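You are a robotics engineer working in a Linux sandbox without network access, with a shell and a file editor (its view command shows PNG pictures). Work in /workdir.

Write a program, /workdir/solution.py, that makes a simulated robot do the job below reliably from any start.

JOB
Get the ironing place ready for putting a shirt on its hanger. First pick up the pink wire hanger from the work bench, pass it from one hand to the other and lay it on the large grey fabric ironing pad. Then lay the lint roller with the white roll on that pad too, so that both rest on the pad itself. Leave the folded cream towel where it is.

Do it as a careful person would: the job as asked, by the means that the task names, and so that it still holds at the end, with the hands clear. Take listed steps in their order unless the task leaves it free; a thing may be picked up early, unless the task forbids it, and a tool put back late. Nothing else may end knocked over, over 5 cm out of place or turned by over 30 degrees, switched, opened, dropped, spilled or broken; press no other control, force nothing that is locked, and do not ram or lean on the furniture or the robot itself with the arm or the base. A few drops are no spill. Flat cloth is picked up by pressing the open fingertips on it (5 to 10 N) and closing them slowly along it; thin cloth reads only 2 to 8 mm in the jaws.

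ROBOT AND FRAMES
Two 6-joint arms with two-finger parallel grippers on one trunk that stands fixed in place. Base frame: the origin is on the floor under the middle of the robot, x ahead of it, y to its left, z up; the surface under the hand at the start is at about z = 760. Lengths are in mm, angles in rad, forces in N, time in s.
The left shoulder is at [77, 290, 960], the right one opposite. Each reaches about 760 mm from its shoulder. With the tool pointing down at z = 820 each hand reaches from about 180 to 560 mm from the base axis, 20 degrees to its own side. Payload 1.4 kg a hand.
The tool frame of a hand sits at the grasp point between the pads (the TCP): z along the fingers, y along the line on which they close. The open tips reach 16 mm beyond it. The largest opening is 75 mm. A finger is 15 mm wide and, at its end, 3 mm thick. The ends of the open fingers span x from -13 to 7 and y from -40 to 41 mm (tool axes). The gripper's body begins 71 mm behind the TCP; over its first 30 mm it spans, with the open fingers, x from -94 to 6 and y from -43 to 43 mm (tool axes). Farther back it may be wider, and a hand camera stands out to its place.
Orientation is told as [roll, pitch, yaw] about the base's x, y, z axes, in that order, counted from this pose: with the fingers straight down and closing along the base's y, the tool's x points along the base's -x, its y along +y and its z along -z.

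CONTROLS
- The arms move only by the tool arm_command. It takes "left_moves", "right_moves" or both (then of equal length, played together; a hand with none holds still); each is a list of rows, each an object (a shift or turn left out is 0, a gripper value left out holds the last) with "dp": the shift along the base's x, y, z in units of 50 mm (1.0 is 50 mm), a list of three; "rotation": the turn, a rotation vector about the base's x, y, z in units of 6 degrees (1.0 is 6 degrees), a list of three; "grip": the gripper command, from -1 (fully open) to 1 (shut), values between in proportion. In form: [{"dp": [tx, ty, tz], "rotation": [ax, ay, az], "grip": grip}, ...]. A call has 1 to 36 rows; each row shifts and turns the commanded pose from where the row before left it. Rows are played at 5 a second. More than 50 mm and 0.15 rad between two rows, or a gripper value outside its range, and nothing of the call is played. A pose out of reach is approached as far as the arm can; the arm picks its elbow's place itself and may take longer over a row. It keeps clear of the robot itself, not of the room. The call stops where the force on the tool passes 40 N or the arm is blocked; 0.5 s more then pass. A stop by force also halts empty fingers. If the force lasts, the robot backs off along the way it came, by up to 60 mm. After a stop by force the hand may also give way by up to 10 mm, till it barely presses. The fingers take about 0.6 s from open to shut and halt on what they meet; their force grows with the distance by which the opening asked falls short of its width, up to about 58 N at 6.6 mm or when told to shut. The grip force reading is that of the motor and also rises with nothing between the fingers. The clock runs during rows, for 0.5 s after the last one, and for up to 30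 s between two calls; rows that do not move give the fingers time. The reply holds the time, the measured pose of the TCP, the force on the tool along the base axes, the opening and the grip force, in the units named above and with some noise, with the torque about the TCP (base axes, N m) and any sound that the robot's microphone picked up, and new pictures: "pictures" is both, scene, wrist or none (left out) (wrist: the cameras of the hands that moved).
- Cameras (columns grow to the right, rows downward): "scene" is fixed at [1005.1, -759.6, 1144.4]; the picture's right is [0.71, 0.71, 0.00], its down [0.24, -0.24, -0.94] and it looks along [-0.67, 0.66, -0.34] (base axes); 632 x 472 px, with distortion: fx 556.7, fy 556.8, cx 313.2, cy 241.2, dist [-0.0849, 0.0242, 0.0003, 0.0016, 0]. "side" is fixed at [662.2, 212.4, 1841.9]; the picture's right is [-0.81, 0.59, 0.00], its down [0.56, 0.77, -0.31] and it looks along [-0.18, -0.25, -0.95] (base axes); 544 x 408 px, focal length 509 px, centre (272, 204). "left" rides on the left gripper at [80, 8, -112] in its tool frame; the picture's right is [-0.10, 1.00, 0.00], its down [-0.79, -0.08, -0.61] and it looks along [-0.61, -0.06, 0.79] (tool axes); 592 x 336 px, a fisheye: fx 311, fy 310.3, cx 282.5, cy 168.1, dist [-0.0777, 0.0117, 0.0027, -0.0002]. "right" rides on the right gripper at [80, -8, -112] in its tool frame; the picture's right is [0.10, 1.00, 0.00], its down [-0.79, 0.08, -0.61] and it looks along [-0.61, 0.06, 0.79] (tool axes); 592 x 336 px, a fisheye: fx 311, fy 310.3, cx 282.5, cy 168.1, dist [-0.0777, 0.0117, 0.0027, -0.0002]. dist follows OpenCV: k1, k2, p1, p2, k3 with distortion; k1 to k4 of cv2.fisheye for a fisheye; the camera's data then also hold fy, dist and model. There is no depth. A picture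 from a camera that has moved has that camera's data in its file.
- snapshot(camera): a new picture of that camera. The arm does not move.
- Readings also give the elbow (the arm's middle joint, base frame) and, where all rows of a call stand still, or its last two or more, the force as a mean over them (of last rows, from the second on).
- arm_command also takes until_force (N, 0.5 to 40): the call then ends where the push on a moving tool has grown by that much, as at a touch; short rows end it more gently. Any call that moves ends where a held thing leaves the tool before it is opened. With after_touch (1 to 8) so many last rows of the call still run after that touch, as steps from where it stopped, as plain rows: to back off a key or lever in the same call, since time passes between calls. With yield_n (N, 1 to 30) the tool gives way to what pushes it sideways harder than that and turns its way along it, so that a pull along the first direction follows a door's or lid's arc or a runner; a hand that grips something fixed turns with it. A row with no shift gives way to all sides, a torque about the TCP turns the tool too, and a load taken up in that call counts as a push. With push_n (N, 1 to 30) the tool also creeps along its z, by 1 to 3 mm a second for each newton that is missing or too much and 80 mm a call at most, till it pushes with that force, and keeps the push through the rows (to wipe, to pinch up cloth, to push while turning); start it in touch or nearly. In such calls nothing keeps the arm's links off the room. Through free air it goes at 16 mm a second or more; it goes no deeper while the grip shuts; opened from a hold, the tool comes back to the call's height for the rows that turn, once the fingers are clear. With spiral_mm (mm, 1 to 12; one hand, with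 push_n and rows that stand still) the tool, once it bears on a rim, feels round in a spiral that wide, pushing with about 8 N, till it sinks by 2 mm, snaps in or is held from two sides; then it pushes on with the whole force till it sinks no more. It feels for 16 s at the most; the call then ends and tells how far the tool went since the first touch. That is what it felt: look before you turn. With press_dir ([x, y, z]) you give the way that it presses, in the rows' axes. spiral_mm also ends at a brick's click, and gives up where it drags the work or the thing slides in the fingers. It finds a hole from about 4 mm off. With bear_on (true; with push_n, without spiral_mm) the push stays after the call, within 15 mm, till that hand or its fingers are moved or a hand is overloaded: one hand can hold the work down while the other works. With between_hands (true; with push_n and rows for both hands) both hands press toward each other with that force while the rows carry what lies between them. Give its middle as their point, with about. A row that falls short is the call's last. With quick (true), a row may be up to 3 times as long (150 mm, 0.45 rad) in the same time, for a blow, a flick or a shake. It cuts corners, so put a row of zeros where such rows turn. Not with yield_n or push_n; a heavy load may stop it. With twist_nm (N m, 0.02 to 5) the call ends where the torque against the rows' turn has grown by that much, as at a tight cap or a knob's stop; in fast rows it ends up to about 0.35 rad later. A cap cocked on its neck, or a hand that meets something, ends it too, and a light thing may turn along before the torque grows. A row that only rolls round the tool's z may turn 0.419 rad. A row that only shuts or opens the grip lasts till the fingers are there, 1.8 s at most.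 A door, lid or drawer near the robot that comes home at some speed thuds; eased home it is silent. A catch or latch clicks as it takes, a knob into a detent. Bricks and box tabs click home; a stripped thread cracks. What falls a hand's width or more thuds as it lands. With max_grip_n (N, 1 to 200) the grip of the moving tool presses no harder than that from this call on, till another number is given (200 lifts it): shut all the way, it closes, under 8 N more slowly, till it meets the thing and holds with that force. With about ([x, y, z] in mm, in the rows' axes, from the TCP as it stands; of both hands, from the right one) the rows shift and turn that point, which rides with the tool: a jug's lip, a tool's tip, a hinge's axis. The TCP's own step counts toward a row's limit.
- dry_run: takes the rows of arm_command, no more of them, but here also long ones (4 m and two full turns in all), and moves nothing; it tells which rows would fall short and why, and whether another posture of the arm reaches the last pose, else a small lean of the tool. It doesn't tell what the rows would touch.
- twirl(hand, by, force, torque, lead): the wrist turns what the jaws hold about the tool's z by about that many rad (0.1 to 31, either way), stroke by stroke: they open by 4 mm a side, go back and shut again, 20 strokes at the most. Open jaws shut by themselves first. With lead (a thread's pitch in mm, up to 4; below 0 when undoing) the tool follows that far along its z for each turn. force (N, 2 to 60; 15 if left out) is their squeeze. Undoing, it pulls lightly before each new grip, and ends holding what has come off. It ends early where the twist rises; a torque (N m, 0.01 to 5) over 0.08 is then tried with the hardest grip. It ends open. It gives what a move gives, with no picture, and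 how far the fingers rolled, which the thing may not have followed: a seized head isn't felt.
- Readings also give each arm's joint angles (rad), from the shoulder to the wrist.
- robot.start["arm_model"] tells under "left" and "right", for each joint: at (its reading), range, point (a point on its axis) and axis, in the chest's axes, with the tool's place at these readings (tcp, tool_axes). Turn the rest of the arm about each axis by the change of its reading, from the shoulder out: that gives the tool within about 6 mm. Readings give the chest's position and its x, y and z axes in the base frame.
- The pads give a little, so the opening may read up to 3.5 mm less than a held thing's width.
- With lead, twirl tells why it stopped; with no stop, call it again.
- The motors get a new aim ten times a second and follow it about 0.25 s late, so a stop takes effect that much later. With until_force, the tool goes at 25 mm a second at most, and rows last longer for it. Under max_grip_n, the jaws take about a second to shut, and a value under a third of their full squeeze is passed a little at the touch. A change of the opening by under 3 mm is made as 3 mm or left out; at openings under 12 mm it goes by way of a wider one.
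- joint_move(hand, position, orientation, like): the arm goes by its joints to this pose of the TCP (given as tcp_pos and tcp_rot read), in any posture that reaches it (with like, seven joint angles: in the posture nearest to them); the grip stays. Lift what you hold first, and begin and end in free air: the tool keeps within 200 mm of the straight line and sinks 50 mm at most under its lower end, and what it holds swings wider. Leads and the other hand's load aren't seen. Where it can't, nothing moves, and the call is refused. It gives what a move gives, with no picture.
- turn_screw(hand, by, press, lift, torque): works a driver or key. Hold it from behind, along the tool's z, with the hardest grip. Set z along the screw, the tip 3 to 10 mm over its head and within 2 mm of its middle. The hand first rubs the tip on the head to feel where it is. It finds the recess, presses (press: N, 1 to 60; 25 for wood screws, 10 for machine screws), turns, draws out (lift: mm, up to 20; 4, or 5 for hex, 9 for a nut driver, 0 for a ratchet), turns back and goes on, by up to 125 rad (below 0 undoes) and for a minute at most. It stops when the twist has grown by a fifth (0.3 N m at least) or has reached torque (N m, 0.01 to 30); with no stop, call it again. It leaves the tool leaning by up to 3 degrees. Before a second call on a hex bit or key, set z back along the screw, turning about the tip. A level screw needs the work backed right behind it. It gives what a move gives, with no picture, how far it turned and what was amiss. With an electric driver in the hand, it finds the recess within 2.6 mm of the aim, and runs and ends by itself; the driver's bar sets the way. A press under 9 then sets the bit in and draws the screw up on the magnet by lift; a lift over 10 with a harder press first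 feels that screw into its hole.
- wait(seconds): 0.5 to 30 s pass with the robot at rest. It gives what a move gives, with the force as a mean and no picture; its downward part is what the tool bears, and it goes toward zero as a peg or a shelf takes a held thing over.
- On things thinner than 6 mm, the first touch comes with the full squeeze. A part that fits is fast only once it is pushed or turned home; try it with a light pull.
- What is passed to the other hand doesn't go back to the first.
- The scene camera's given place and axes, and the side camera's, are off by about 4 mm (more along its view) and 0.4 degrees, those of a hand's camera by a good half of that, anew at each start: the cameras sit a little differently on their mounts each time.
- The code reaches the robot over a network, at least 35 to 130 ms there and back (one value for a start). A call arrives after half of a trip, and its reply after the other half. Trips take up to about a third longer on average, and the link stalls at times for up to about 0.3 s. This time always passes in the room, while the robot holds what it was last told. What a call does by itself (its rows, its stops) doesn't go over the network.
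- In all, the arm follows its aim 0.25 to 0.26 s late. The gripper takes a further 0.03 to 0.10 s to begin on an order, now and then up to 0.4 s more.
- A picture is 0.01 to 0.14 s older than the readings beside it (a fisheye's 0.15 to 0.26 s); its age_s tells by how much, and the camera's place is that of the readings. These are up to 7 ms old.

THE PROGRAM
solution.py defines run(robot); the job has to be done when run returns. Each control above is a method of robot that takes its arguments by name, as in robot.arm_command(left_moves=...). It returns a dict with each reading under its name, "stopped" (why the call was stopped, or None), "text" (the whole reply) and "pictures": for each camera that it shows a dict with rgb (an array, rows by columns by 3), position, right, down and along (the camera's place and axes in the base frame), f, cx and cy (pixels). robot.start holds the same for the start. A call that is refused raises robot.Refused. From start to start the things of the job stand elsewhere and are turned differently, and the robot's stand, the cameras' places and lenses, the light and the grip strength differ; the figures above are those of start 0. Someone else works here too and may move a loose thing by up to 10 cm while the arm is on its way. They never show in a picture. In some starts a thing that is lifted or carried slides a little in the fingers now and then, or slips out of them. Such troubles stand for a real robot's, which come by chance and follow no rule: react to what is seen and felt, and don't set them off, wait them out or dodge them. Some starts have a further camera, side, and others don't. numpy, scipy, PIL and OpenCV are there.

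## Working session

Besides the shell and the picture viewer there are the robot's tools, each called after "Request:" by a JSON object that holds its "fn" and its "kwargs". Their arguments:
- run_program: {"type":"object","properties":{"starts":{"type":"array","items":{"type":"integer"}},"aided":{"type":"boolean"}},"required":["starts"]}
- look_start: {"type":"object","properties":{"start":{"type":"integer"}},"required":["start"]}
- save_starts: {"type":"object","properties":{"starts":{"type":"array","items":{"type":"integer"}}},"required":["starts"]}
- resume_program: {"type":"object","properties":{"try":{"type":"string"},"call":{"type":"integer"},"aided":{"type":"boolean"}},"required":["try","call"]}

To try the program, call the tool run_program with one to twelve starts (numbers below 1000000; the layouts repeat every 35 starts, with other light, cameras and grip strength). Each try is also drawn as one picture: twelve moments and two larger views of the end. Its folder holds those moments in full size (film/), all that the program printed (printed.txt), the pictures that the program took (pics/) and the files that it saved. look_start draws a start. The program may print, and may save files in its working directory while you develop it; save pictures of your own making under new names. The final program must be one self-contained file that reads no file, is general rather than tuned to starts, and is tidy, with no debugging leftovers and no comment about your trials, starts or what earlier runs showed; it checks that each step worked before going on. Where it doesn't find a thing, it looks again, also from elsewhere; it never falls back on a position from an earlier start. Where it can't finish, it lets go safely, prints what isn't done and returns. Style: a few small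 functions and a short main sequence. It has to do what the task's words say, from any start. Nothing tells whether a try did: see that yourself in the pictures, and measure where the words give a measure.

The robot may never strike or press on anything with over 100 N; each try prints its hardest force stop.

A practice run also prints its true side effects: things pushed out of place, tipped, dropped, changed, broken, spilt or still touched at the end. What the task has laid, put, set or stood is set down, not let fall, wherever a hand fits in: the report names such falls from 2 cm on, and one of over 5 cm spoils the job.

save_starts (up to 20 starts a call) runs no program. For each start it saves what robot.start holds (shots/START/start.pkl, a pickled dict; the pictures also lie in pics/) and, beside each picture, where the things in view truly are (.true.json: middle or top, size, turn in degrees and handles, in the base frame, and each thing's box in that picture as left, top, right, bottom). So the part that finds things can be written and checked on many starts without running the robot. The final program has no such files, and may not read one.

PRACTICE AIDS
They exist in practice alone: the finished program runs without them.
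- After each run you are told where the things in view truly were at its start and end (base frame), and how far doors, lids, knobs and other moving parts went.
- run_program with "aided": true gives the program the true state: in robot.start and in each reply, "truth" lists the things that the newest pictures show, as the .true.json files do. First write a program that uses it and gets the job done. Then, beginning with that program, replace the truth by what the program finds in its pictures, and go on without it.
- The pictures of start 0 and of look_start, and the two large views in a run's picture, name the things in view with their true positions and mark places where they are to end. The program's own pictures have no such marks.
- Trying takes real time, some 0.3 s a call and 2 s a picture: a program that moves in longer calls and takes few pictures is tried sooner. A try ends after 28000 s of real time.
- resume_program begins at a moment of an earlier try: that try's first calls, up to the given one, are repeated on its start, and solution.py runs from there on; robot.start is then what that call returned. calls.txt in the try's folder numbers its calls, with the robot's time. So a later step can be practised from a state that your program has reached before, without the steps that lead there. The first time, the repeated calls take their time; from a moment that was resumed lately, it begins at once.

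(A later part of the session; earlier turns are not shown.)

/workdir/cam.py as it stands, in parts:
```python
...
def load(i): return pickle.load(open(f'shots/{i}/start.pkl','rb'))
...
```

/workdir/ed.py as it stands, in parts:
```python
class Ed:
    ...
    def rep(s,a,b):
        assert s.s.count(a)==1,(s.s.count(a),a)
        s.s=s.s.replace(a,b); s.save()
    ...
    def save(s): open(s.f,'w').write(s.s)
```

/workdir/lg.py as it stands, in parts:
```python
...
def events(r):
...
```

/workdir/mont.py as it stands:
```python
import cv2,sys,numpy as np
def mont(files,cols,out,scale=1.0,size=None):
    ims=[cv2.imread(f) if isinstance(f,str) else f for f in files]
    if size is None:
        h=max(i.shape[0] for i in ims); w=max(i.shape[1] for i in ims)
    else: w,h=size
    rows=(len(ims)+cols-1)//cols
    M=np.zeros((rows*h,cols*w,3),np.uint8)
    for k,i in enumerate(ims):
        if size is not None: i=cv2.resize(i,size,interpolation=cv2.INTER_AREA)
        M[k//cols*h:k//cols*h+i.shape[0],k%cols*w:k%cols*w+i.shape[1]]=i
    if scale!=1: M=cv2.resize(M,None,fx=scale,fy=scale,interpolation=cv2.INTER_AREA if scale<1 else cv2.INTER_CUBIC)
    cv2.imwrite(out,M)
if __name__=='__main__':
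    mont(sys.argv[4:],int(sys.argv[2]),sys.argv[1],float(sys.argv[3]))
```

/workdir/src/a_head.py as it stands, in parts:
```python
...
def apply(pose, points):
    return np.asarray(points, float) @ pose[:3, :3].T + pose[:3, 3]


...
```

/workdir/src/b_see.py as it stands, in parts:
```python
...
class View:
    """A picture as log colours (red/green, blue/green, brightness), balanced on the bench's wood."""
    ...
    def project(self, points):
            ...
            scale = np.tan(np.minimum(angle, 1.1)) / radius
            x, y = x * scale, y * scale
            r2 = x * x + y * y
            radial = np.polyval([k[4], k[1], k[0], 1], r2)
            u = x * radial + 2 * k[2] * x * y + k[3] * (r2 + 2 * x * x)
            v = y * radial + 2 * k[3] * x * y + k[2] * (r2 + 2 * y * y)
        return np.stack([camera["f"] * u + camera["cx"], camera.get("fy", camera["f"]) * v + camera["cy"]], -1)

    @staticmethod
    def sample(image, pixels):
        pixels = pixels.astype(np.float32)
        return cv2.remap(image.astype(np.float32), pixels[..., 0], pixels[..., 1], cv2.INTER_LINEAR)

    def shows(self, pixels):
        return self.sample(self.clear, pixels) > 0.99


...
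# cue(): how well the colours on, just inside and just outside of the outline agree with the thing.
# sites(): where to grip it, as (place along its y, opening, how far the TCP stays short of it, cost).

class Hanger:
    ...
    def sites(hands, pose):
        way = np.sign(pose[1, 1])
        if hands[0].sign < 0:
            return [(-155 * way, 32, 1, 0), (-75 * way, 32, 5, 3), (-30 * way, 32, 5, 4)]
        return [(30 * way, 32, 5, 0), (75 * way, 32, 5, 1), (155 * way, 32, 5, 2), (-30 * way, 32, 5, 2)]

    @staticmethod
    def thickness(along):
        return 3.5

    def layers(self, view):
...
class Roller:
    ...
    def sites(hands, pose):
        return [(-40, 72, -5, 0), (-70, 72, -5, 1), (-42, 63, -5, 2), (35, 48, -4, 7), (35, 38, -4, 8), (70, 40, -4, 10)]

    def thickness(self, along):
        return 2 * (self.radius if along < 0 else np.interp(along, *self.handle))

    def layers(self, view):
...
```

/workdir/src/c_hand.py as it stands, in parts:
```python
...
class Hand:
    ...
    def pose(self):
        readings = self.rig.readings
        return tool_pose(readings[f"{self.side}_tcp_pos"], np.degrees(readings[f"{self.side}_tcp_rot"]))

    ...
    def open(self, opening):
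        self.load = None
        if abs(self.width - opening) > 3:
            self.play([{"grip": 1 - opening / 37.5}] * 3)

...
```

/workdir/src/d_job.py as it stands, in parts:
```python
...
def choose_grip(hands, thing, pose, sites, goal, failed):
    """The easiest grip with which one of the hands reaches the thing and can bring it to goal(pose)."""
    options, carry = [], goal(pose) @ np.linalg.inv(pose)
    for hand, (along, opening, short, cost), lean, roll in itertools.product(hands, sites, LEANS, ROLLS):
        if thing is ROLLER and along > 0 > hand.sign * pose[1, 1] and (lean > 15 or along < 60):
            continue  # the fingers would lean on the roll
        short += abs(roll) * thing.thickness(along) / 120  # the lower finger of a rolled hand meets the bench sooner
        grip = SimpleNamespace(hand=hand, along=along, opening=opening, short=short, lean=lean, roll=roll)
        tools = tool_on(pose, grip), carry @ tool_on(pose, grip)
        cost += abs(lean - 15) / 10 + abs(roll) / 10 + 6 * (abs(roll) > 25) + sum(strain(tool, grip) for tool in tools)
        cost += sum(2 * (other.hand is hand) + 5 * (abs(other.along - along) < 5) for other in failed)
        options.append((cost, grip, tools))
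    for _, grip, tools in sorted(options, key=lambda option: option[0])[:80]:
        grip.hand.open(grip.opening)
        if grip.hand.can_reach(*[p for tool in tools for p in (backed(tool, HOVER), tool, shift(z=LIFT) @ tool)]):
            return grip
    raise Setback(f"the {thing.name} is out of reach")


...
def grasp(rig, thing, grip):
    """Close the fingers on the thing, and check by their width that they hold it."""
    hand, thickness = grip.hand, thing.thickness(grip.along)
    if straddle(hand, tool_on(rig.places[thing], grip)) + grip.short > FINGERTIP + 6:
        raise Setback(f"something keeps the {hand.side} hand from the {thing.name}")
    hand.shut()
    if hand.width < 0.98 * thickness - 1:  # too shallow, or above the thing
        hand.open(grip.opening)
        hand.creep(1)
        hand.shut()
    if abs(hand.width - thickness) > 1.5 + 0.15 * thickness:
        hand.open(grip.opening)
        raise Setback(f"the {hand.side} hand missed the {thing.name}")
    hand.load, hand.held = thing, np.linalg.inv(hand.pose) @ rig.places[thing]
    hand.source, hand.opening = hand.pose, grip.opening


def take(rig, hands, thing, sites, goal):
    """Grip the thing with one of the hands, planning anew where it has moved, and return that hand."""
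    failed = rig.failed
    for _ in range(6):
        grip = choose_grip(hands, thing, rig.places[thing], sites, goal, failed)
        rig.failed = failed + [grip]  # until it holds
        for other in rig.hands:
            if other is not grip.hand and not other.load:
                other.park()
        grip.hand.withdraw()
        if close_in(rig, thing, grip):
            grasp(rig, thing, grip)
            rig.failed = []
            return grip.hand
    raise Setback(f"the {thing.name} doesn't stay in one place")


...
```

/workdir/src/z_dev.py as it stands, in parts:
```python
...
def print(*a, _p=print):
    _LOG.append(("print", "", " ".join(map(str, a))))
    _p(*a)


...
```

```bash
cd /workdir && python3 lg.py s 017_start87 45 115 | cut -c1-220; cat src/x3.py; cat src/z_dev.py; cat build.sh
```

```text
45 67s set_down/withdraw/send l n9 [257 225 909|10 -22 -56] F[0 0 -3] w31.6 
46   find left hanger r45 0.99/0.65 [334 168 773 h37] d[0 -4 -13 0 1 -1] [416 222 776 y123 t90]
46   find left pad r45 0.99/0.54 [363 179 768 h4] d[-2 -3 -1 0 0 0] [370 180 767 y90 t0]
47   find left hanger r45 0.99/0.65 [334 168 773 h37] d[0 0 0 0 0 0] [416 222 776 y123 t90]
47   find left pad r45 0.99/0.54 [363 179 768 h4] d[0 0 0 0 0 0] [370 180 767 y90 t0]
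48   find scene roller r560 0.92/1.00 [223 -168 791 h16]  [222 -159 786 y-74 t0]
49 73s pick_up/take/choose_grip/choose_grip/open/send r n3 [240 -468 987|0 1 45] F[0 0 0] w72.5 
50   GRIP hand=right along=-70 opening=72 short=-5 lean=15 roll=0
51 75s pick_up/take/park/withdraw/send l n6 [239 235 959|10 -22 -55] F[-1 -1 -1] w31.6 
52 78s pick_up/take/park/move/send l n10 [228 281 992|0 -1 -90] F[-2 0 -2] w31.6 
53 81s pick_up/take/close_in/move/send r n13 [248 -261 885|0 -15 105] F[0 0 1] w72.5 
54   close_in right roller r45 0.90/1.00 [231 -151 791 h13] d[8 17 0 1 0 -3] [222 -159 786 y-74 t0]
56 83s pick_up/take/close_in/move/send r n5 [251 -232 843|0 -15 104] F[-1 -1 1] w72.5 
57   close_in right roller r45 0.93/0.68 [221 -212 790 h14] d[-9 -62 -1 1 0 1] [218 -220 786 y-74 t0]
58 86s pick_up/take/close_in/move/send r n4 [248 -243 878|1 -15 103] F[0 0 -2] w72.5 
59   dry right hand would fall short: row 2 (row 2: the arm would meet the robot's body; short by 11.0 mm and 0.0 rad; another posture of t
60 87s pick_up/take/choose_grip/choose_grip/open/send r n3 [249 -243 879|1 -15 103] F[1 1 -2] w63.4 
61   GRIP hand=right along=-42 opening=63 short=-5 lean=15 roll=0
62 89s pick_up/take/close_in/move/send r n4 [241 -276 883|0 -15 104] F[3 2 0] w63.4 
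63   close_in right roller r45 0.95/0.74 [227 -219 793 h13] d[6 -7 3 -1 0 0] [218 -220 786 y-74 t0]
65 91s pick_up/take/close_in/move/send r n4 [241 -275 849|-1 -15 104] F[0 -1 1] w63.4 
66   close_in right roller r45 0.84/0.95 [224 -214 789 h14] d[-3 6 -4 0 0 0] [218 -220 786 y-74 t0]
67   dry right hand would fall short: row 1 (row 1: the arm would meet the robot's body; short by 6.0 mm and 0.0 rad; no clear posture reac
68 94s pick_up/take/close_in/move/send r n4 [239 -284 880|1 -15 103] F[0 2 -2] w63.4 
69 95s pick_up/take/choose_grip/choose_grip/open/send r n3 [239 -285 881|1 -15 103] F[1 1 -2] w72.5 
70   dry right hand would fall short: row 2 (row 2: the arm would meet the robot's body; short by 8.0 mm and 0.0 rad; another posture of th
71   dry right hand would fall short: row 2 (row 2: the arm would meet the robot's body; short by 11.0 mm and 0.0 rad; another posture of t
72 97s pick_up/take/choose_grip/choose_grip/open/send r n3 [239 -285 881|1 -15 103] F[0 1 -2] w63.4 
73   GRIP hand=right along=-42 opening=63 short=-5 lean=15 roll=0
74   close_in right roller r45 0.89/0.86 [227 -221 793 h13] d[3 -7 4 0 0 0] [218 -220 786 y-74 t0]
76 99s pick_up/take/close_in/move/send r n4 [245 -277 850|-1 -15 104] F[1 0 2] w63.4 
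77 100s pick_up/take/close_in/move/send r n3 [240 -275 844|0 -15 103] F[0 -1 1] w63.4 
78   close_in right roller r45 0.82/0.95 [224 -215 790 h14] d[-3 6 -3 0 0 0] [218 -220 786 y-74 t0]
79   dry right hand would fall short: row 1 (row 1: the arm would meet the robot's body; short by 5.0 mm and 0.0 rad; no clear posture reac
80 103s pick_up/take/close_in/move/send r n4 [236 -284 880|1 -15 103] F[-1 2 -1] w63.4 
81 104s pick_up/take/choose_grip/choose_grip/open/send r n3 [238 -284 881|1 -15 103] F[-1 1 -1] w72.5 
82   dry right hand would fall short: row 2 (row 2: the arm would meet the robot's body; short by 7.0 mm and 0.0 rad; another posture of th
83   dry right hand would fall short: row 2 (row 2: the arm would meet the robot's body; short by 10.0 mm and 0.0 rad; another posture of t
84 106s pick_up/take/choose_grip/choose_grip/open/send r n3 [238 -285 881|1 -15 103] F[0 0 -2] w63.4 
85   GRIP hand=right along=-42 opening=63 short=-5 lean=15 roll=0
86   close_in right roller r45 0.90/0.85 [227 -221 793 h13] d[3 -6 3 0 0 0] [218 -220 786 y-74 t0]
88 108s pick_up/take/close_in/move/send r n4 [243 -275 849|-1 -15 103] F[0 -2 1] w63.4 
89   close_in right roller r45 0.84/0.95 [224 -215 790 h14] d[-3 6 -3 0 0 0] [218 -220 786 y-74 t0]
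90   dry right hand would fall short: row 1 (row 1: the arm would meet the robot's body; short by 4.0 mm and 0.0 rad; no clear posture reac
91 111s pick_up/take/close_in/move/send r n4 [239 -284 879|1 -15 103] F[0 2 -2] w63.4 
92 112s pick_up/take/choose_grip/choose_grip/open/send r n3 [238 -285 879|1 -15 103] F[0 1 -2] w72.5 
93   dry right hand would fall short: row 2 (row 2: the arm would meet the robot's body; short by 6.0 mm and 0.0 rad; another posture of th
94   dry right hand would fall short: row 2 (row 2: the arm would meet the robot's body; short by 6.0 mm and 0.0 rad; another posture of th
95 114s pick_up/take/choose_grip/choose_grip/open/send r n3 [240 -284 880|1 -15 103] F[2 0 -2] w63.4 
96   GRIP hand=right along=-42 opening=63 short=-5 lean=15 roll=0
97   close_in right roller r45 0.88/0.86 [227 -221 793 h13] d[3 -6 3 0 0 0] [218 -220 786 y-74 t0]
99 116s pick_up/take/close_in/move/send r n4 [246 -277 850|-1 -15 104] F[-1 -2 3] w63.4 
100 118s pick_up/take/close_in/move/send r n3 [239 -276 844|0 -15 103] F[1 -2 2] w63.4 
101   close_in right roller r45 0.82/0.96 [224 -215 791 h14] d[-3 6 -2 0 0 0] [218 -220 786 y-74 t0]
102   dry right hand would fall short: row 1 (row 1: the arm would meet the robot's body; short by 4.0 mm and 0.0 rad; no clear posture reac
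103 120s pick_up/take/close_in/move/send r n4 [238 -283 879|1 -15 103] F[0 1 -2] w63.4 
104 122s pick_up/take/choose_grip/choose_grip/open/send r n3 [238 -283 880|1 -15 103] F[0 1 -2] w72.5 
105   dry right hand would fall short: row 2 (row 2: the arm would meet the robot's body; short by 4.0 mm and 0.0 rad; another posture of th
106   dry right hand would fall short: row 2 (row 2: the arm would meet the robot's body; short by 6.0 mm and 0.0 rad; another posture of th
107 123s pick_up/take/choose_grip/choose_grip/open/send r n3 [239 -284 880|1 -15 103] F[0 1 -1] w63.4 
108   GRIP hand=right along=-42 opening=63 short=-5 lean=15 roll=0
109   close_in right roller r45 0.90/0.85 [227 -220 793 h13] d[3 -6 2 1 0 0] [218 -220 786 y-74 t0]
111 126s pick_up/take/close_in/move/send r n4 [244 -276 850|-1 -15 104] F[0 -1 2] w63.4 
112   close_in right roller r45 0.82/0.95 [224 -215 791 h14] d[-3 5 -2 -1 0 0] [218 -220 786 y-74 t0]
113   dry right hand would fall short: row 1 (row 1: the arm would meet the robot's body; short by 4.0 mm and 0.0 rad; no clear posture reac
114 128s pick_up/take/close_in/move/send r n4 [238 -284 879|1 -15 103] F[-2 1 -2] w63.4 
114   >> Setback: the roller doesn't stay in one place.
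115   find left hanger r45 0.99/0.89 [341 178 775 h38] d[7 10 2 2 0 1] [416 222 776 y123 t90]
115   find left pad r45 0.99/0.61 [369 190 771 h5] d[6 11 3 2 -1 1] [370 180 767 y90 t0]

SCEN = [("hanger", "right", "pick_up/move", 0.9), ("hanger", "right", "pass_hanger/move", 0.4), ("hanger", "right", "pass_hanger/move", 0.7),
        ("hanger", "right", "pass_hanger/move", 1.0), ("hanger", "left", "set_down/move", 0.1), ("hanger", "left", "set_down/move", 0.5),
        ("hanger", "left", "set_down/move", 0.95), ("roller", None, "set_down/move", 0.3), ("roller", None, "set_down/move", 0.7), ("roller", None, "set_down/move", 1.0)]
def _experiment(robot):
    rng = np.random.default_rng(int(abs(robot.start["left_tcp_pos"][0] * 1000 + robot.start["right_tcp_pos"][1] * 77)))
    mode = 1
    todo = [SCEN[rng.integers(7)]] if rng.random() < 0.3 else []
    if rng.random() < 0.8:
        todo.append(("roller", None, "set_down/move", float(rng.uniform(0.3, 1))))
    noside = rng.random() < 0.4
    if noside:
        init = Rig.__init__
        def _init(self, r):
            init(self, r); self.fixed_cameras = ["scene"]
        Rig.__init__ = _init
    print("SCEN", [(s[0], round(s[3], 2)) for s in todo], "towel-site" * int(not mode), "noside" * int(noside))
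    send = Hand.send
    def _send(self, rows, **options):
        where = (lambda: _where())()
        for s in todo:
            if self.load and self.load.name == s[0] and s[1] in (None, self.side) and where.endswith(s[2]) and len(rows) > 3:
                todo.remove(s)
                k = max(1, round(s[3] * (len(rows) - 2)))
                part = [dict(r) for r in rows[:k]]
                part[-1]["grip"] = -0.8 if s[0] == "roller" else 0.3
                send(self, part + [{}, {}, {}, {"grip": 1}, {}, {}, {}])
                return False
        return send(self, rows, **options)
    Hand.send = _send
    _run(robot)


# ---- development log
import pickle as _pickle, sys as _sys, time as _time, traceback as _tb
_LOG = []
_locate, _run, _choose = locate, run, choose_grip


def _where():
    f, names = _sys._getframe(2), []
    while f and f.f_code.co_name != "run":
        if not f.f_code.co_name.startswith(("<", "_")) and f.f_code.co_name not in ("persist", "play"):
            names.append(f.f_code.co_name)
        f = f.f_back
    return "/".join(names[::-1])


def locate(thing, view, guess=None, reach=560):
    found = _locate(thing, view, guess, reach)
    _LOG.append(("fit", _where(), dict(thing=thing.name, guess=guess, reach=reach, pose=found.pose, score=found.score, seen=found.seen)))
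    return found


_check_hold = check_hold


def check_hold(rig, hand):
    before = hand.pose @ hand.held
    view = _check_hold(rig, hand)
    pose = hand.pose @ hand.held
    found = fit(hand.load, view, hand.load.layers(view), pose)
    _LOG.append(("fit", _where() + "/check_hold", dict(thing=hand.load.name, guess=before, reach=0, pose=pose, score=found.score, seen=found.seen)))
    return view


def choose_grip(*a, **k):
    grip = _choose(*a, **k)
    _LOG.append(("grip", _where(), {n: (v.side if n == "hand" else v) for n, v in vars(grip).items()}))
    return grip


class _Logged:
    def __init__(self, robot):
        self._robot = robot

    def __getattr__(self, name):
        target = getattr(self._robot, name)
        if name in ("start", "Refused"):
            return target

        def call(**k):
            reply = target(**k)
            _LOG.append((name, _where(), reply, k))
            return reply
        return call


def print(*a, _p=print):
    _LOG.append(("print", "", " ".join(map(str, a))))
    _p(*a)


def run(robot):
    _LOG.append(("start", "", robot.start))
    try:
        globals().get("_experiment", _run)(_Logged(robot))
    except BaseException:
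        _LOG.append(("print", "", _tb.format_exc()))
        raise
    finally:
        _pickle.dump(_LOG, open("log.pkl", "wb"))
#!/bin/bash
cd /workdir
if [ "$1" = final ]; then cat src/a_head.py src/b_see.py src/c_hand.py src/d_job.py > solution.py
else cat src/a_head.py src/b_see.py src/c_hand.py src/d_job.py src/z_dev.py $1 > solution.py; fi
python3 -c "import ast;ast.parse(open('solution.py').read())" && wc -l solution.py
```

```bash
cd /workdir && python3 lg.py s 017_start87 114 175 | cut -c1-200; python3 sm.py 017 | cut -c1-260
```

```text
114 128s pick_up/take/close_in/move/send r n4 [238 -284 879|1 -15 103] F[-2 1 -2] w63.4 
114   >> Setback: the roller doesn't stay in one place.
115   find left hanger r45 0.99/0.89 [341 178 775 h38] d[7 10 2 2 0 1] [416 222 776 y123 t90]
115   find left pad r45 0.99/0.61 [369 190 771 h5] d[6 11 3 2 -1 1] [370 180 767 y90 t0]
116   find scene roller r45 0.83/1.00 [220 -231 792 h16] d[-4 -16 1 0 0 3] [218 -220 786 y-74 t0]
117 132s pick_up/take/choose_grip/choose_grip/open/send l n3 [229 280 993|0 0 -90] F[0 2 0] w71.5 
118   dry left hand would fall short: row 3, 4, 5, 6 (row 3: the arm would meet the other arm; short by 70.0 mm and 0.07 rad; another postur
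119   dry left hand would fall short: row 3, 4, 5, 6 (row 3: the arm would meet the other arm; short by 47.0 mm and 0.052 rad; another postu
120 134s pick_up/take/choose_grip/choose_grip/open/send r n3 [239 -284 879|1 -15 103] F[0 1 -2] w72.5 
121   dry right hand would fall short: row 2 (row 2: the arm would meet the robot's body; short by 10.0 mm and 0.0 rad; another posture of t
122   dry left hand would fall short: row 3, 4, 5, 6 (row 3: the arm would meet the other arm; short by 112.0 mm and 0.105 rad; another post
123   dry left hand would fall short: row 3, 4, 5, 6 (row 3: the arm would meet the other arm; short by 31.0 mm and 0.035 rad; another postu
124   GRIP hand=right along=-70 opening=72 short=-5 lean=15 roll=0
125 136s pick_up/take/close_in/move/send r n4 [248 -319 885|-1 -15 107] F[-1 2 0] w72.5 
126   close_in right roller r45 0.88/1.00 [228 -219 789 h13] d[8 12 -4 0 0 -3] [218 -220 786 y-74 t0]
128 138s pick_up/take/close_in/move/send r n4 [251 -306 847|-1 -15 103] F[0 -1 1] w72.5 
129 139s pick_up/take/close_in/move/send r n3 [246 -301 842|0 -15 103] F[1 -1 0] w72.5 
130   close_in right roller r45 0.79/1.00 [225 -218 789 h14] d[-3 1 0 0 0 0] [218 -220 786 y-74 t0]
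132 141s pick_up/take/grasp/straddle/move/send r n3 [245 -298 837|0 -15 103] F[0 -1 2] w72.5 
133 144s pick_up/take/grasp/straddle/send r n6 [243 -290 809|0 -15 103] F[-1 -2 2] w72.5 
134 146s pick_up/take/grasp/straddle/send r n6 [241 -285 786|0 -15 104] F[0 -1 1] w72.5 
135 147s pick_up/take/grasp/shut/send r n4 [240 -284 785|0 -15 104] F[1 -2 2] w50.9 
136 149s pick_up/move/send r n6 [236 -284 859|1 -15 103] F[1 -1 -4] w50.9 
137   pick_up right roller r0 0.72/0.59 [220 -215 862 h15] d[-1 3 -1 1 0 1] [218 -218 859 y-72 t4]
138 154s set_down/move/send r n12 [270 -170 863|1 -14 109] F[-2 -2 0] w0.0 
138   >> Setback: the roller slipped out of the right hand.
139 155s send r n5 [271 -176 889|2 -14 109] F[0 0 -2] w0.0 
140   find left hanger r45 0.99/0.77 [340 178 775 h38] d[0 0 0 0 0 0] [416 222 776 y123 t90]
140   find left pad r45 0.99/0.59 [369 190 771 h5] d[0 0 0 0 0 0] [370 180 767 y90 t0]
141   find scene roller r45 0.85/1.00 [245 -174 789 h21] d[-3 -72 3 0 0 0] [245 -170 786 y-69 t18]
142 160s pick_up/take/choose_grip/choose_grip/open/send r n3 [273 -176 891|1 -14 109] F[0 0 -1] w72.1 
143   GRIP hand=right along=-40 opening=72 short=-5 lean=15 roll=0
144 161s pick_up/take/close_in/move/send r n5 [269 -234 881|0 -14 110] F[2 2 1] w72.1 
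145   close_in right roller r45 0.86/0.95 [252 -162 791 h18] d[7 12 2 0 0 -3] [245 -170 786 y-69 t18]
147 164s pick_up/take/close_in/move/send r n4 [271 -214 847|-1 -15 108] F[0 0 1] w72.1 
148   close_in right roller r45 0.85/0.92 [248 -160 790 h18] d[-4 2 -1 0 0 0] [245 -170 786 y-69 t18]
150 166s pick_up/take/grasp/straddle/move/send r n3 [263 -211 837|0 -15 108] F[-1 -1 1] w72.1 
151 168s pick_up/take/grasp/straddle/send r n6 [262 -200 810|0 -15 108] F[0 -1 2] w72.1 
152 170s pick_up/take/grasp/straddle/send r n6 [255 -200 796|1 -15 108] F[-1 0 0] w72.1 stopped in row 4 (right hand): the force on the tool changed by as muc
153 171s pick_up/take/grasp/straddle/creep/send r n5 [258 -199 795|1 -15 108] F[-3 0 7] w71.8 
154 173s pick_up/take/grasp/shut/send r n4 [257 -199 794|2 -15 108] F[-3 -1 4] w51.1 
155 175s pick_up/move/send r n6 [258 -199 867|2 -15 108] F[1 0 -4] w51.1 
156   pick_up right roller r0 0.83/0.74 [250 -161 861 h17] d[0 -1 -2 0 0 -2] [249 -168 858 y-71 t18]
157 178s set_down/move/send r n10 [294 -26 871|1 -14 117] F[-3 -4 -3] w51.1 
158 180s set_down/move/send r n7 [316 91 859|3 -13 123] F[-4 -6 -1] w50.9 
159   set_down right roller r0 0.85/0.74 [296 126 850 h33] d[-1 1 -1 0 0 1] [302 112 844 y-54 t15]
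159   set_down right hanger r45 0.99/0.49 [335 191 786 h31] d[-6 13 11 6 0 -8] [416 222 776 y123 t90]
160 184s set_down/move/send r n4 [296 102 850|1 -17 114] F[4 5 -1] w50.9 
161 185s set_down/move/send r n3 [296 104 860|0 -18 115] F[4 5 -1] w50.9 
162   set_down right roller r0 0.83/0.74 [282 142 855 h24] d[0 0 0 0 0 0] [288 127 845 y-63 t18]
162   set_down right hanger r45 0.98/0.50 [334 192 789 h31] d[-1 2 3 0 0 0] [416 222 776 y123 t90]
163 188s set_down/move/send r n3 [296 107 848|-1 -19 115] F[0 -1 0] w50.9 
164 190s set_down/move/send r n3 [294 104 838|0 -18 115] F[-5 -7 -1] w50.9 
165 192s set_down/creep/send r n10 [295 106 814|0 -18 115] F[-1 -2 3] w50.9 
166 194s set_down/creep/send r n5 [296 106 814|0 -18 115] F[0 1 4] w50.9 
167 195s set_down/open/send r n3 [297 109 812|0 -19 115] F[1 1 2] w71.8 
168 198s set_down/withdraw/send r n8 [309 71 903|1 -17 115] F[-1 0 -2] w71.8 
169   find right roller r45 0.84/0.94 [286 149 812 h24] d[4 4 2 -1 0 0] [287 129 800 y-63 t18]
169   find right hanger r45 0.98/0.57 [339 193 790 h30] d[5 0 1 0 0 0] [416 222 776 y123 t90]
169   find right pad r45 0.96/0.61 [370 199 786 h-3] d[1 8 15 6 -1 -8] [370 180 767 y90 t0]
170 201s withdraw/send r n6 [317 58 963|1 -18 115] F[-1 -1 -2] w71.8 
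171 207s move/send r n24 [241 -470 993|-1 -1 45] F[-2 3 -1] w71.8 
171   >> Done.
017_start104  7:R(-155,o32,l8,r0) w3.6 24:L(30,o32,l15,r0) w3.6 51:L(-40,o72,l22,r10) 55:L(-40,o72,l30,r20) w50.8 69:STOP[set_down:stopped in row 4 (left hand): the held thing left the tool; ] 69:>>the roller slip left hand. 75:L(-40,o72,l15,r20) w50.8 dry16 t
017_start105  4:R(-155,o32,l15,r-10) w3.6 22:L(30,o32,l15,r0) w3.6 129:R(-40,o72,l30,r-20) w51.2 142:>>the roller slip right hand. 167:>>no view shows the roller. 190:>>no view shows the roller. 213:>>no view shows the roller. 236:>>no view shows the roller. 2
017_start76  4:R(-155,o32,l8,r-20) w3.5 18:>>the hanger slip right hand. 22:R(-155,o32,l15,r0) w3.2 40:L(30,o32,l15,r0) w3.5 69:L(-40,o72,l15,r-20) 72:L(-40,o72,l30,r-20) w51.0 87:>>the roller slip left hand. 99:L(-40,o72,l30,r-10) w48.7 dry16 tilt [] | LOW 88
017_start87  6:R(-155,o32,l8,r0) w3.4 25:L(30,o32,l22,r0) w3.6 50:R(-70,o72,l15,r0) 61:R(-42,o63,l15,r0) 73:R(-42,o63,l15,r0) 85:R(-42,o63,l15,r0) 96:R(-42,o63,l15,r0) 108:R(-42,o63,l15,r0) 114:>>the roller doesn't stay in one place. 124:R(-70,o72,l15,r0) w50.
017_start92  5:R(-155,o32,l15,r10) w21.9 18:>>the right hand missed the hanger. 22:R(-75,o32,l15,r0) w3.3 39:L(155,o32,l8,r0) w3.3 66:L(-40,o72,l22,r0) w50.7 80:>>the roller slip left hand. 85:L(-40,o72,l15,r0) w50.7 dry16 tilt [] | LOW 82:han@left 0.63/0.19
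017_start97  4:R(-155,o32,l15,r0) w3.7 21:L(30,o32,l15,r0) w3.7 49:L(-40,o72,l30,r0) w51.0 63:>>the roller slip left hand. 68:L(-40,o72,l22,r0) w51.0 dry12 tilt [] | LOW 62:rol@left 0.71/0.53 64:han@left 0.39/1.00
```

```bash
cd /workdir && cat t11.py; python3 lg.py s 017_start92 0 20 | cut -c1-200
```

```text
from lg import *
def best(r,n,t):
    b=None
    for e in events(r):
        if e.kind=='fit' and e.n==n and e.d['thing']==t and (b is None or e.d['score']>b.d['score']): b=e
    return draw(View(*b.view[1:]),[(TH[t],b.d['pose'])],f"{r} #{n} {t} {b.d['score']:.2f}")
L=[best(*(a.split(':')[0],int(a.split(':')[1]),a.split(':')[2])) for a in sys.argv[1:]]
mont(L,3,'/workdir/v/a.png',1,size=(592,380))
0   >> SCEN [('roller', 0.98)]  
1   find side pad r560 0.73/0.74 [370 181 778 h-0]  [370 180 767 y90 t0]
2   find side hanger r560 0.93/1.00 [391 -249 821 h-0]  [484 -250 818 y90 t90]
3 5s pick_up/take/choose_grip/choose_grip/open/send r n3 [343 -193 968|0 0 0] F[0 0 0] w31.8 
4   dry right hand would fall short: row 6 (row 6: joint 4 at its end (1 is at the shoulder); short by 47.0 mm and 0.0 rad; another postur
5   GRIP hand=right along=-155 opening=32 short=1 lean=15 roll=10
6 9s pick_up/take/park/move/send l n17 [231 278 990|0 0 -90] F[1 -2 1] w75.0 
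7 13s pick_up/take/close_in/move/send r n17 [407 -427 918|10 -15 87] F[-5 2 -1] w31.8 
8   close_in right hanger r45 0.94/0.75 [383 -240 821 h2] d[-7 9 1 2 1 2] [484 -250 818 y90 t90]
10 15s pick_up/take/close_in/move/send r n4 [400 -415 872|10 -15 89] F[3 -2 1] w31.8 
11   close_in right hanger r45 0.88/0.61 [385 -241 821 h2] d[2 -1 0 0 0 0] [484 -250 818 y90 t90]
13 17s pick_up/take/grasp/straddle/move/send r n3 [397 -410 866|11 -15 89] F[3 -2 1] w31.8 
14 19s pick_up/take/grasp/straddle/send r n6 [394 -402 841|10 -14 89] F[5 -2 0] w31.8 
15 21s pick_up/take/grasp/straddle/send r n6 [393 -399 822|9 -14 90] F[0 -1 2] w31.8 
16 23s pick_up/take/grasp/straddle/creep/send r n3 [389 -396 814|9 -14 90] F[0 -1 1] w31.8 
17 24s pick_up/take/grasp/shut/send r n4 [388 -396 814|10 -14 90] F[0 0 1] w21.9 
18 26s pick_up/take/grasp/open/send r n3 [388 -395 814|10 -14 89] F[0 1 1] w32.1 
18   >> Setback: the right hand missed the hanger.
19 27s send r n6 [398 -411 880|11 -15 89] F[1 0 -3] w32.1 
20   find side pad r45 0.96/0.74 [370 181 779 h-0] d[0 0 0 0 0 0] [370 180 767 y90 t0]
```

```bash
cd /workdir && python3 t11.py 017_start92:8:hanger 017_start92:11:hanger 017_start97:7:hanger 2>&1 | tail -3; python3 lg.py s 017_start97 0 14 | cut -c1-160
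```

```text
0   >> SCEN [('roller', 0.33)]  
1   find side pad r560 0.75/0.87 [417 222 777 h-0]  [420 230 767 y90 t0]
2   find side hanger r560 0.99/1.00 [439 -209 819 h-0]  [534 -200 818 y90 t90]
3 4s pick_up/take/choose_grip/choose_grip/open/send r n3 [267 -460 967|-1 0 0] F[0 1 1] w32.0 
4   GRIP hand=right along=-155 opening=32 short=1 lean=15 roll=0
5 9s pick_up/take/park/move/send l n18 [232 277 991|0 0 -90] F[1 -1 1] w75.1 
6 13s pick_up/take/close_in/move/send r n18 [438 -392 917|0 -15 89] F[-4 1 -1] w32.0 
7   close_in right hanger r45 0.98/0.75 [431 -193 812 h1] d[-8 16 -7 -1 3 1] [534 -200 818 y90 t90]
9 15s pick_up/take/close_in/move/send r n5 [438 -365 877|-1 -15 92] F[0 -1 2] w32.0 
10   close_in right hanger r45 0.97/0.79 [434 -194 812 h1] d[3 0 0 0 0 0] [534 -200 818 y90 t90]
12 17s pick_up/take/grasp/straddle/move/send r n3 [437 -362 868|0 -15 92] F[2 -1 1] w32.0 
13 20s pick_up/take/grasp/straddle/send r n6 [438 -355 841|0 -15 91] F[0 -1 2] w32.0 
14 22s pick_up/take/grasp/straddle/send r n6 [438 -349 818|0 -15 91] F[0 -1 2] w32.0 
```

View /workdir/v/a.png

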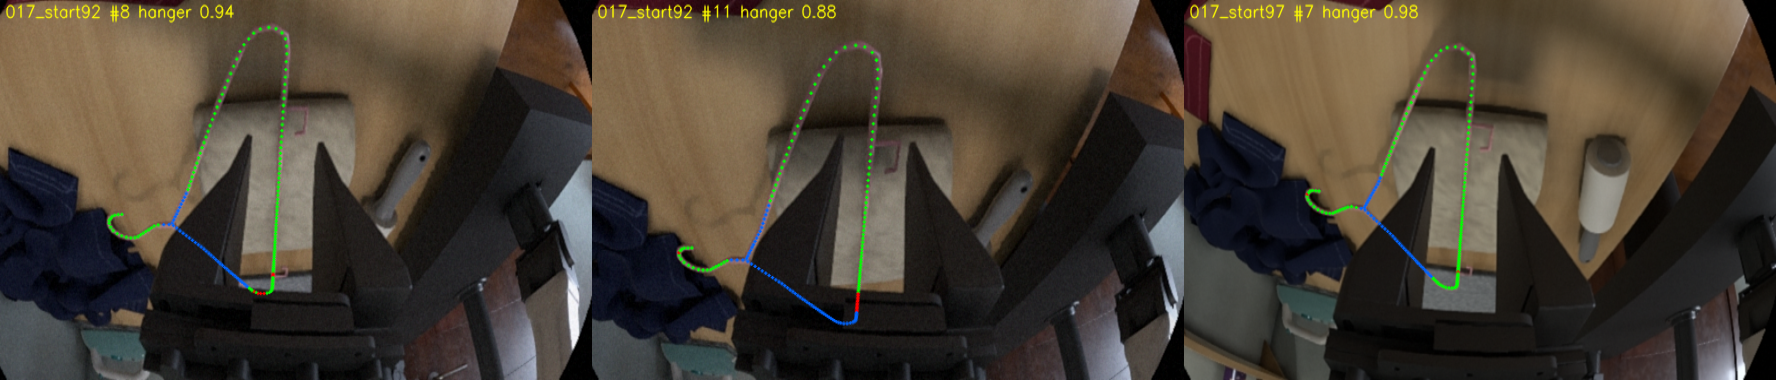

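```bash
cd /workdir && cat > t18.py <<'EOF'
from lg import *
def best(r,n,t):
    b=None
    for e in events(r):
        if e.kind=='fit' and e.n==n and e.d['thing']==t and (b is None or e.d['score']>b.d['score']): b=e
    return b
out=[]
for a in sys.argv[1:]:
    r,n=a.split(':'); b=best(r,int(n),'hanger'); v=View(*b.view[1:]); pose=b.d['pose']
    xs=np.arange(-50,80,0.3); ys=np.arange(-215,-60,0.3)*np.sign(pose[1,1])
    g=np.stack(np.meshgrid(xs,ys,[0.0],indexing='xy'),-1)[:,:,0]
    px=v.project(apply(pose,g)).astype(np.float32)
    im=cv2.remap(np.asarray(v.camera['rgb']),px[...,0],px[...,1],cv2.INTER_CUBIC)
    im=np.ascontiguousarray(np.clip(im*1.5,0,255).astype(np.uint8))
    for y in range(-210,-60,10):
        row=int((y+215)/0.3); cv2.line(im,(0,row),(25,row),(255,255,0),1); cv2.putText(im,str(y),(27,row+4),0,0.35,(255,255,0))
    out.append(im)
from PIL import Image
Image.fromarray(np.hstack(out)).save('v/a.png')
EOF
python3 t18.py 017_start92:8 017_start92:11 017_start97:7 017_start97:10
```

```text
(no output)
```

View /workdir/v/a.png

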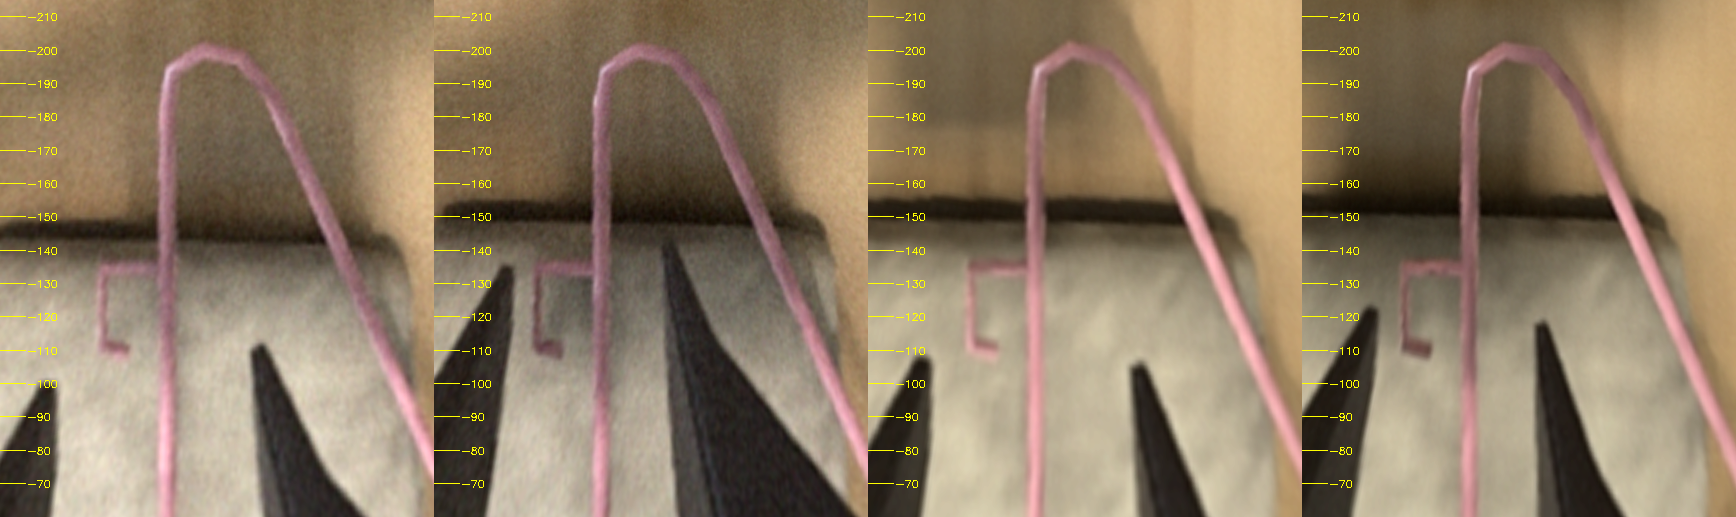

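```bash
cd /workdir && python3 lg.py s 017_start76 84 130 | cut -c1-190
```

```text
84 124s pick_up/move/send l n6 [386 -182 860|21 -27 -108] F[1 0 -3] w51.0 
85 125s pick_up/move/send l n3 [389 -186 882|22 -28 -108] F[0 0 -3] w51.0 
86   pick_up left roller r0 0.82/0.46 [397 -149 874 h-8] d[5 -3 -3 0 0 0] [399 -126 864 y-93 t12]
87 129s set_down/move/send l n11 [409 -99 898|26 -29 -101] F[3 -3 -1] w0.0 
87   >> Setback: the roller slipped out of the left hand.
88   find left hanger r45 0.00/0.00 [485 171 779 h28] d[-13 -40 0 0 0 0] [566 271 776 y122 t90]
88   find left hanger r140 0.00/0.00 [333 175 768 h-12] d[-165 -36 -11 3 -1 -40] [566 271 776 y122 t90]
88   find left hanger r560 0.48/0.54 [578 -386 812 h-121]  [566 271 776 y122 t90]
89   find scene hanger r45 0.91/1.00 [493 226 780 h32] d[-5 15 0 1 4 5] [566 271 776 y122 t90]
89   find scene pad r45 0.76/1.00 [529 201 787 h0] d[0 -16 9 0 1 5] [520 230 767 y90 t0]
90   find scene roller r45 0.67/1.00 [417 -37 789 h7] d[6 24 3 1 0 6] [415 -42 786 y-82 t33]
90   find scene roller r140 0.67/1.00 [418 -38 789 h7] d[6 24 3 1 0 6] [415 -42 786 y-82 t33]
90   find scene roller r560 0.66/1.00 [428 -60 797 h8]  [415 -42 786 y-82 t33]
91 140s pick_up/find/views/park/withdraw/send l n6 [385 -62 961|26 -29 -101] F[2 -4 1] w0.0 
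92 144s pick_up/find/views/park/move/send l n18 [231 281 994|0 -1 -90] F[2 -2 1] w0.0 
93   find scene roller r45 0.67/1.00 [416 -35 788 h7] d[5 27 2 1 0 6] [415 -42 786 y-82 t33]
93   find scene roller r140 0.67/1.00 [416 -35 788 h7] d[5 27 2 1 0 6] [415 -42 786 y-82 t33]
93   find scene roller r560 0.66/1.00 [424 -51 794 h8]  [415 -42 786 y-82 t33]
94   find left roller r45 0.00/0.78 [398 -75 800 h3] d[-14 -14 14 -1 0 2] [415 -42 786 y-82 t33]
94   find left roller r140 0.28/1.00 [370 106 808 h3] d[-42 167 22 -1 0 2] [415 -42 786 y-82 t33]
94   find left roller r560 0.43/1.00 [395 21 784 h-173]  [415 -42 786 y-82 t33]
95   find right roller r45 0.00/0.09 [403 -66 799 h5] d[-9 -4 13 0 0 4] [415 -42 786 y-82 t33]
95   find right roller r140 0.29/0.41 [262 -186 793 h48] d[-150 -125 7 0 0 47] [415 -42 786 y-82 t33]
95   find right roller r560 0.35/1.00 [199 -156 799 h4]  [415 -42 786 y-82 t33]
96 157s pick_up/find/views/move/send l n9 [298 135 978|0 0 -90] F[-3 3 -2] w0.0 
97   find left roller r45 0.85/0.76 [407 -90 783 h5] d[-4 -29 -3 -1 0 5] [415 -42 786 y-82 t33]
98 159s pick_up/take/choose_grip/choose_grip/open/send l n3 [298 135 979|0 0 -90] F[-3 3 -1] w72.5 
99   GRIP hand=left along=-40 opening=72 short=-1 lean=30 roll=-10
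100 162s pick_up/take/close_in/move/send l n13 [390 -76 879|12 -29 -90] F[-2 3 1] w72.5 
101   close_in left roller r45 0.86/0.65 [416 -62 800 h3] d[9 28 16 -1 0 -2] [415 -42 786 y-82 t33]
103 165s pick_up/take/close_in/move/send l n4 [405 -76 851|11 -30 -92] F[-2 3 0] w72.5 
104   close_in left roller r45 0.87/0.71 [419 -61 795 h3] d[2 1 -4 -1 0 0] [415 -42 786 y-82 t33]
106 167s pick_up/take/grasp/straddle/move/send l n3 [410 -73 841|11 -29 -92] F[-4 3 0] w72.5 
107 170s pick_up/take/grasp/straddle/send l n6 [419 -89 819|11 -30 -93] F[-5 5 2] w72.5 
108 172s pick_up/take/grasp/straddle/send l n6 [429 -104 817|14 -31 -93] F[-5 6 7] w72.2 
109 173s pick_up/take/grasp/straddle/creep/send l n5 [429 -104 817|14 -31 -93] F[-6 6 6] w72.2 
110 175s pick_up/take/grasp/shut/send l n4 [430 -107 816|14 -31 -93] F[-2 3 6] w48.7 
111 176s pick_up/move/send l n6 [419 -98 857|10 -28 -92] F[0 -1 -4] w48.7 
112 178s pick_up/move/send l n4 [431 -108 894|14 -31 -93] F[0 1 -4] w48.7 
113   pick_up left roller r0 0.10/0.63 [419 -62 874 h3] d[0 0 0 0 0 0] [433 -47 861 y-85 t37]
114 181s set_down/move/send l n8 [437 23 901|16 -30 -90] F[4 -3 -1] w48.7 
115 183s set_down/move/send l n6 [444 114 880|16 -30 -89] F[4 -1 -1] w48.7 
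116   set_down left roller r0 0.37/0.62 [429 159 861 h9] d[0 0 0 0 0 0] [437 168 849 y-80 t36]
116   set_down left hanger r45 0.76/0.24 [510 198 787 h29] d[18 -28 7 0 -5 -3] [566 271 776 y122 t90]
117 187s set_down/move/send l n4 [452 92 885|22 -30 -95] F[2 -1 -1] w48.7 
118   set_down left roller r0 0.34/0.62 [441 138 864 h6] d[0 0 0 0 0 0] [451 149 852 y-83 t31]
118   set_down left hanger r45 0.51/0.16 [513 190 787 h30] d[2 -8 0 2 0 1] [566 271 776 y122 t90]
118   set_down left hanger r140 0.52/0.16 [518 186 783 h29] d[7 -12 -3 2 -1 1] [566 271 776 y122 t90]
118   set_down left hanger r560 0.64/0.62 [509 -254 844 h-159]  [566 271 776 y122 t90]
119 194s set_down/move/send l n4 [450 91 859|22 -29 -95] F[0 1 0] w48.7 
120 196s set_down/creep/send l n10 [452 90 831|23 -30 -96] F[0 1 1] w48.7 
121 198s set_down/creep/send l n5 [455 88 830|24 -30 -96] F[-1 1 6] w48.7 
122 199s set_down/open/send l n3 [454 88 828|24 -30 -96] F[0 0 1] w71.6 
123 202s set_down/withdraw/send l n8 [415 145 912|23 -29 -96] F[4 -3 0] w71.6 
124   find left roller r45 0.94/0.69 [466 132 816 h4] d[22 -1 8 2 0 -1] [456 145 800 y-82 t36]
124   find left hanger r45 0.70/0.21 [513 197 787 h28] d[2 -1 1 0 -1 0] [566 271 776 y122 t90]
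124   find left pad r45 0.89/0.41 [539 210 791 h-4] d[10 9 4 0 -3 -4] [520 230 767 y90 t0]
125 206s withdraw/send l n6 [391 175 956|23 -29 -95] F[0 0 -2] w71.6 
126 208s move/send l n10 [233 278 997|1 -1 -90] F[2 -1 1] w71.6 
126   >> Done.
```

```bash
cd /workdir && cat ed.py && python3 - <<'EOF'
import glob,pickle,numpy as np
from lg import *
W=[]
for d in sorted(glob.glob('runs/01[0-7]_*')):
    try: L=pickle.load(open(d+'/log.pkl','rb'))
    except Exception as e: continue
    g=None
    for e in L:
        if e[0]=='grip': g=e[2]
        if e[0]=='arm_command' and e[1].endswith('shut/send') and g:
            W.append((g['along'],g['opening'],round(e[2][g['hand']+'_width'],1)))
print('wire',sorted(w for a,o,w in W if o==32))
print('roll',sorted(w for a,o,w in W if o>60))
print('handle',sorted((a,w) for a,o,w in W if 33<o<60))
EOF
```

```text
class Ed:
    def __init__(s,f): s.f=f; s.s=open(f).read()
    def rep(s,a,b):
        assert s.s.count(a)==1,(s.s.count(a),a)
        s.s=s.s.replace(a,b); s.save()
    def between(s,a,b,new):
        assert s.s.count(a)==1,(s.s.count(a),a)
        i=s.s.index(a); j=s.s.index(b,i) if b else len(s.s); s.s=s.s[:i]+new+s.s[j:]; s.save()
    def save(s): open(s.f,'w').write(s.s)
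wire [0.0, 2.9, 3.2, 3.2, 3.2, 3.2, 3.2, 3.2, 3.3, 3.3, 3.3, 3.3, 3.4, 3.4, 3.4, 3.4, 3.4, 3.4, 3.4, 3.4, 3.4, 3.4, 3.4, 3.4, 3.4, 3.5, 3.5, 3.5, 3.5, 3.5, 3.5, 3.5, 3.5, 3.5, 3.5, 3.5, 3.5, 3.5, 3.5, 3.5, 3.5, 3.5, 3.5, 3.5, 3.5, 3.5, 3.5, 3.5, 3.5, 3.5, 3.5, 3.5, 3.5, 3.6, 3.6, 3.6, 3.6, 3.6, 3.6, 3.6, 3.6, 3.6, 3.6, 3.6, 3.6, 3.6, 3.6, 3.6, 3.6, 3.6, 3.7, 3.7, 3.7, 3.8, 3.9, 21.9]
roll [0.0, 0.0, 46.4, 47.8, 48.7, 49.0, 49.9, 50.5, 50.6, 50.7, 50.7, 50.7, 50.7, 50.7, 50.7, 50.7, 50.7, 50.7, 50.7, 50.7, 50.7, 50.8, 50.8, 50.8, 50.8, 50.8, 50.8, 50.8, 50.8, 50.8, 50.8, 50.8, 50.8, 50.9, 50.9, 50.9, 50.9, 50.9, 50.9, 51.0, 51.0, 51.0, 51.0, 51.0, 51.0, 51.0, 51.0, 51.0, 51.0, 51.0, 51.0, 51.0, 51.1, 51.1, 51.1, 51.1, 51.2]
handle []
```

```bash
cd /workdir && cp -r src src_v2 && python3 - <<'EOF'
from ed import Ed
b=Ed('src/b_see.py')
b.rep("# sites(): where to grip it, as (place along its y, opening, how far the TCP stays short of it, cost).",
      "# sites(): where to grip it, as (place along its y, opening, how far the TCP stays short of it, cost).\n# widths(): the least and the most that the jaws read with a good hold at such a place.")
b.rep("[(-155 * way, 32, 1, 0),","[(-163 * way, 32, 1, 0),")
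b.rep("(155 * way, 32, 5, 2)","(163 * way, 32, 5, 2)")
b.rep("""    def thickness(along):
        return 3.5
""","""    def widths(along):
        return 2.2, 5.5
""")
b.rep("""    def thickness(self, along):
        return 2 * (self.radius if along < 0 else np.interp(along, *self.handle))
""","""    @staticmethod
    def widths(along):
        return (49.3, 56) if along < 0 else (21, 33)
""")
d=Ed('src/d_job.py')
d.rep("short += abs(roll) * thing.thickness(along) / 120","short += abs(roll) * thing.widths(along)[0] / 117")
d.rep("hand, thickness = grip.hand, thing.thickness(grip.along)","hand, (least, most) = grip.hand, thing.widths(grip.along)")
d.rep("if hand.width < 0.98 * thickness - 1:","if hand.width < least:")
d.rep("if abs(hand.width - thickness) > 1.5 + 0.15 * thickness:","if not least <= hand.width <= most:")
d.rep("""    failed = rig.failed
    for _ in range(6):
        grip = choose_grip(hands, thing, rig.places[thing], sites, goal, failed)
        rig.failed = failed + [grip]  # until it holds
""","""    failed, planned = rig.failed, []
    for _ in range(6):
        grip = choose_grip(hands, thing, rig.places[thing], sites, goal, failed + planned[1:])
        planned.append(grip)
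        rig.failed = failed + [grip]  # until it holds
""")
EOF
grep -n thickness src/*.py; ./build.sh
```

```text
941 solution.py
```

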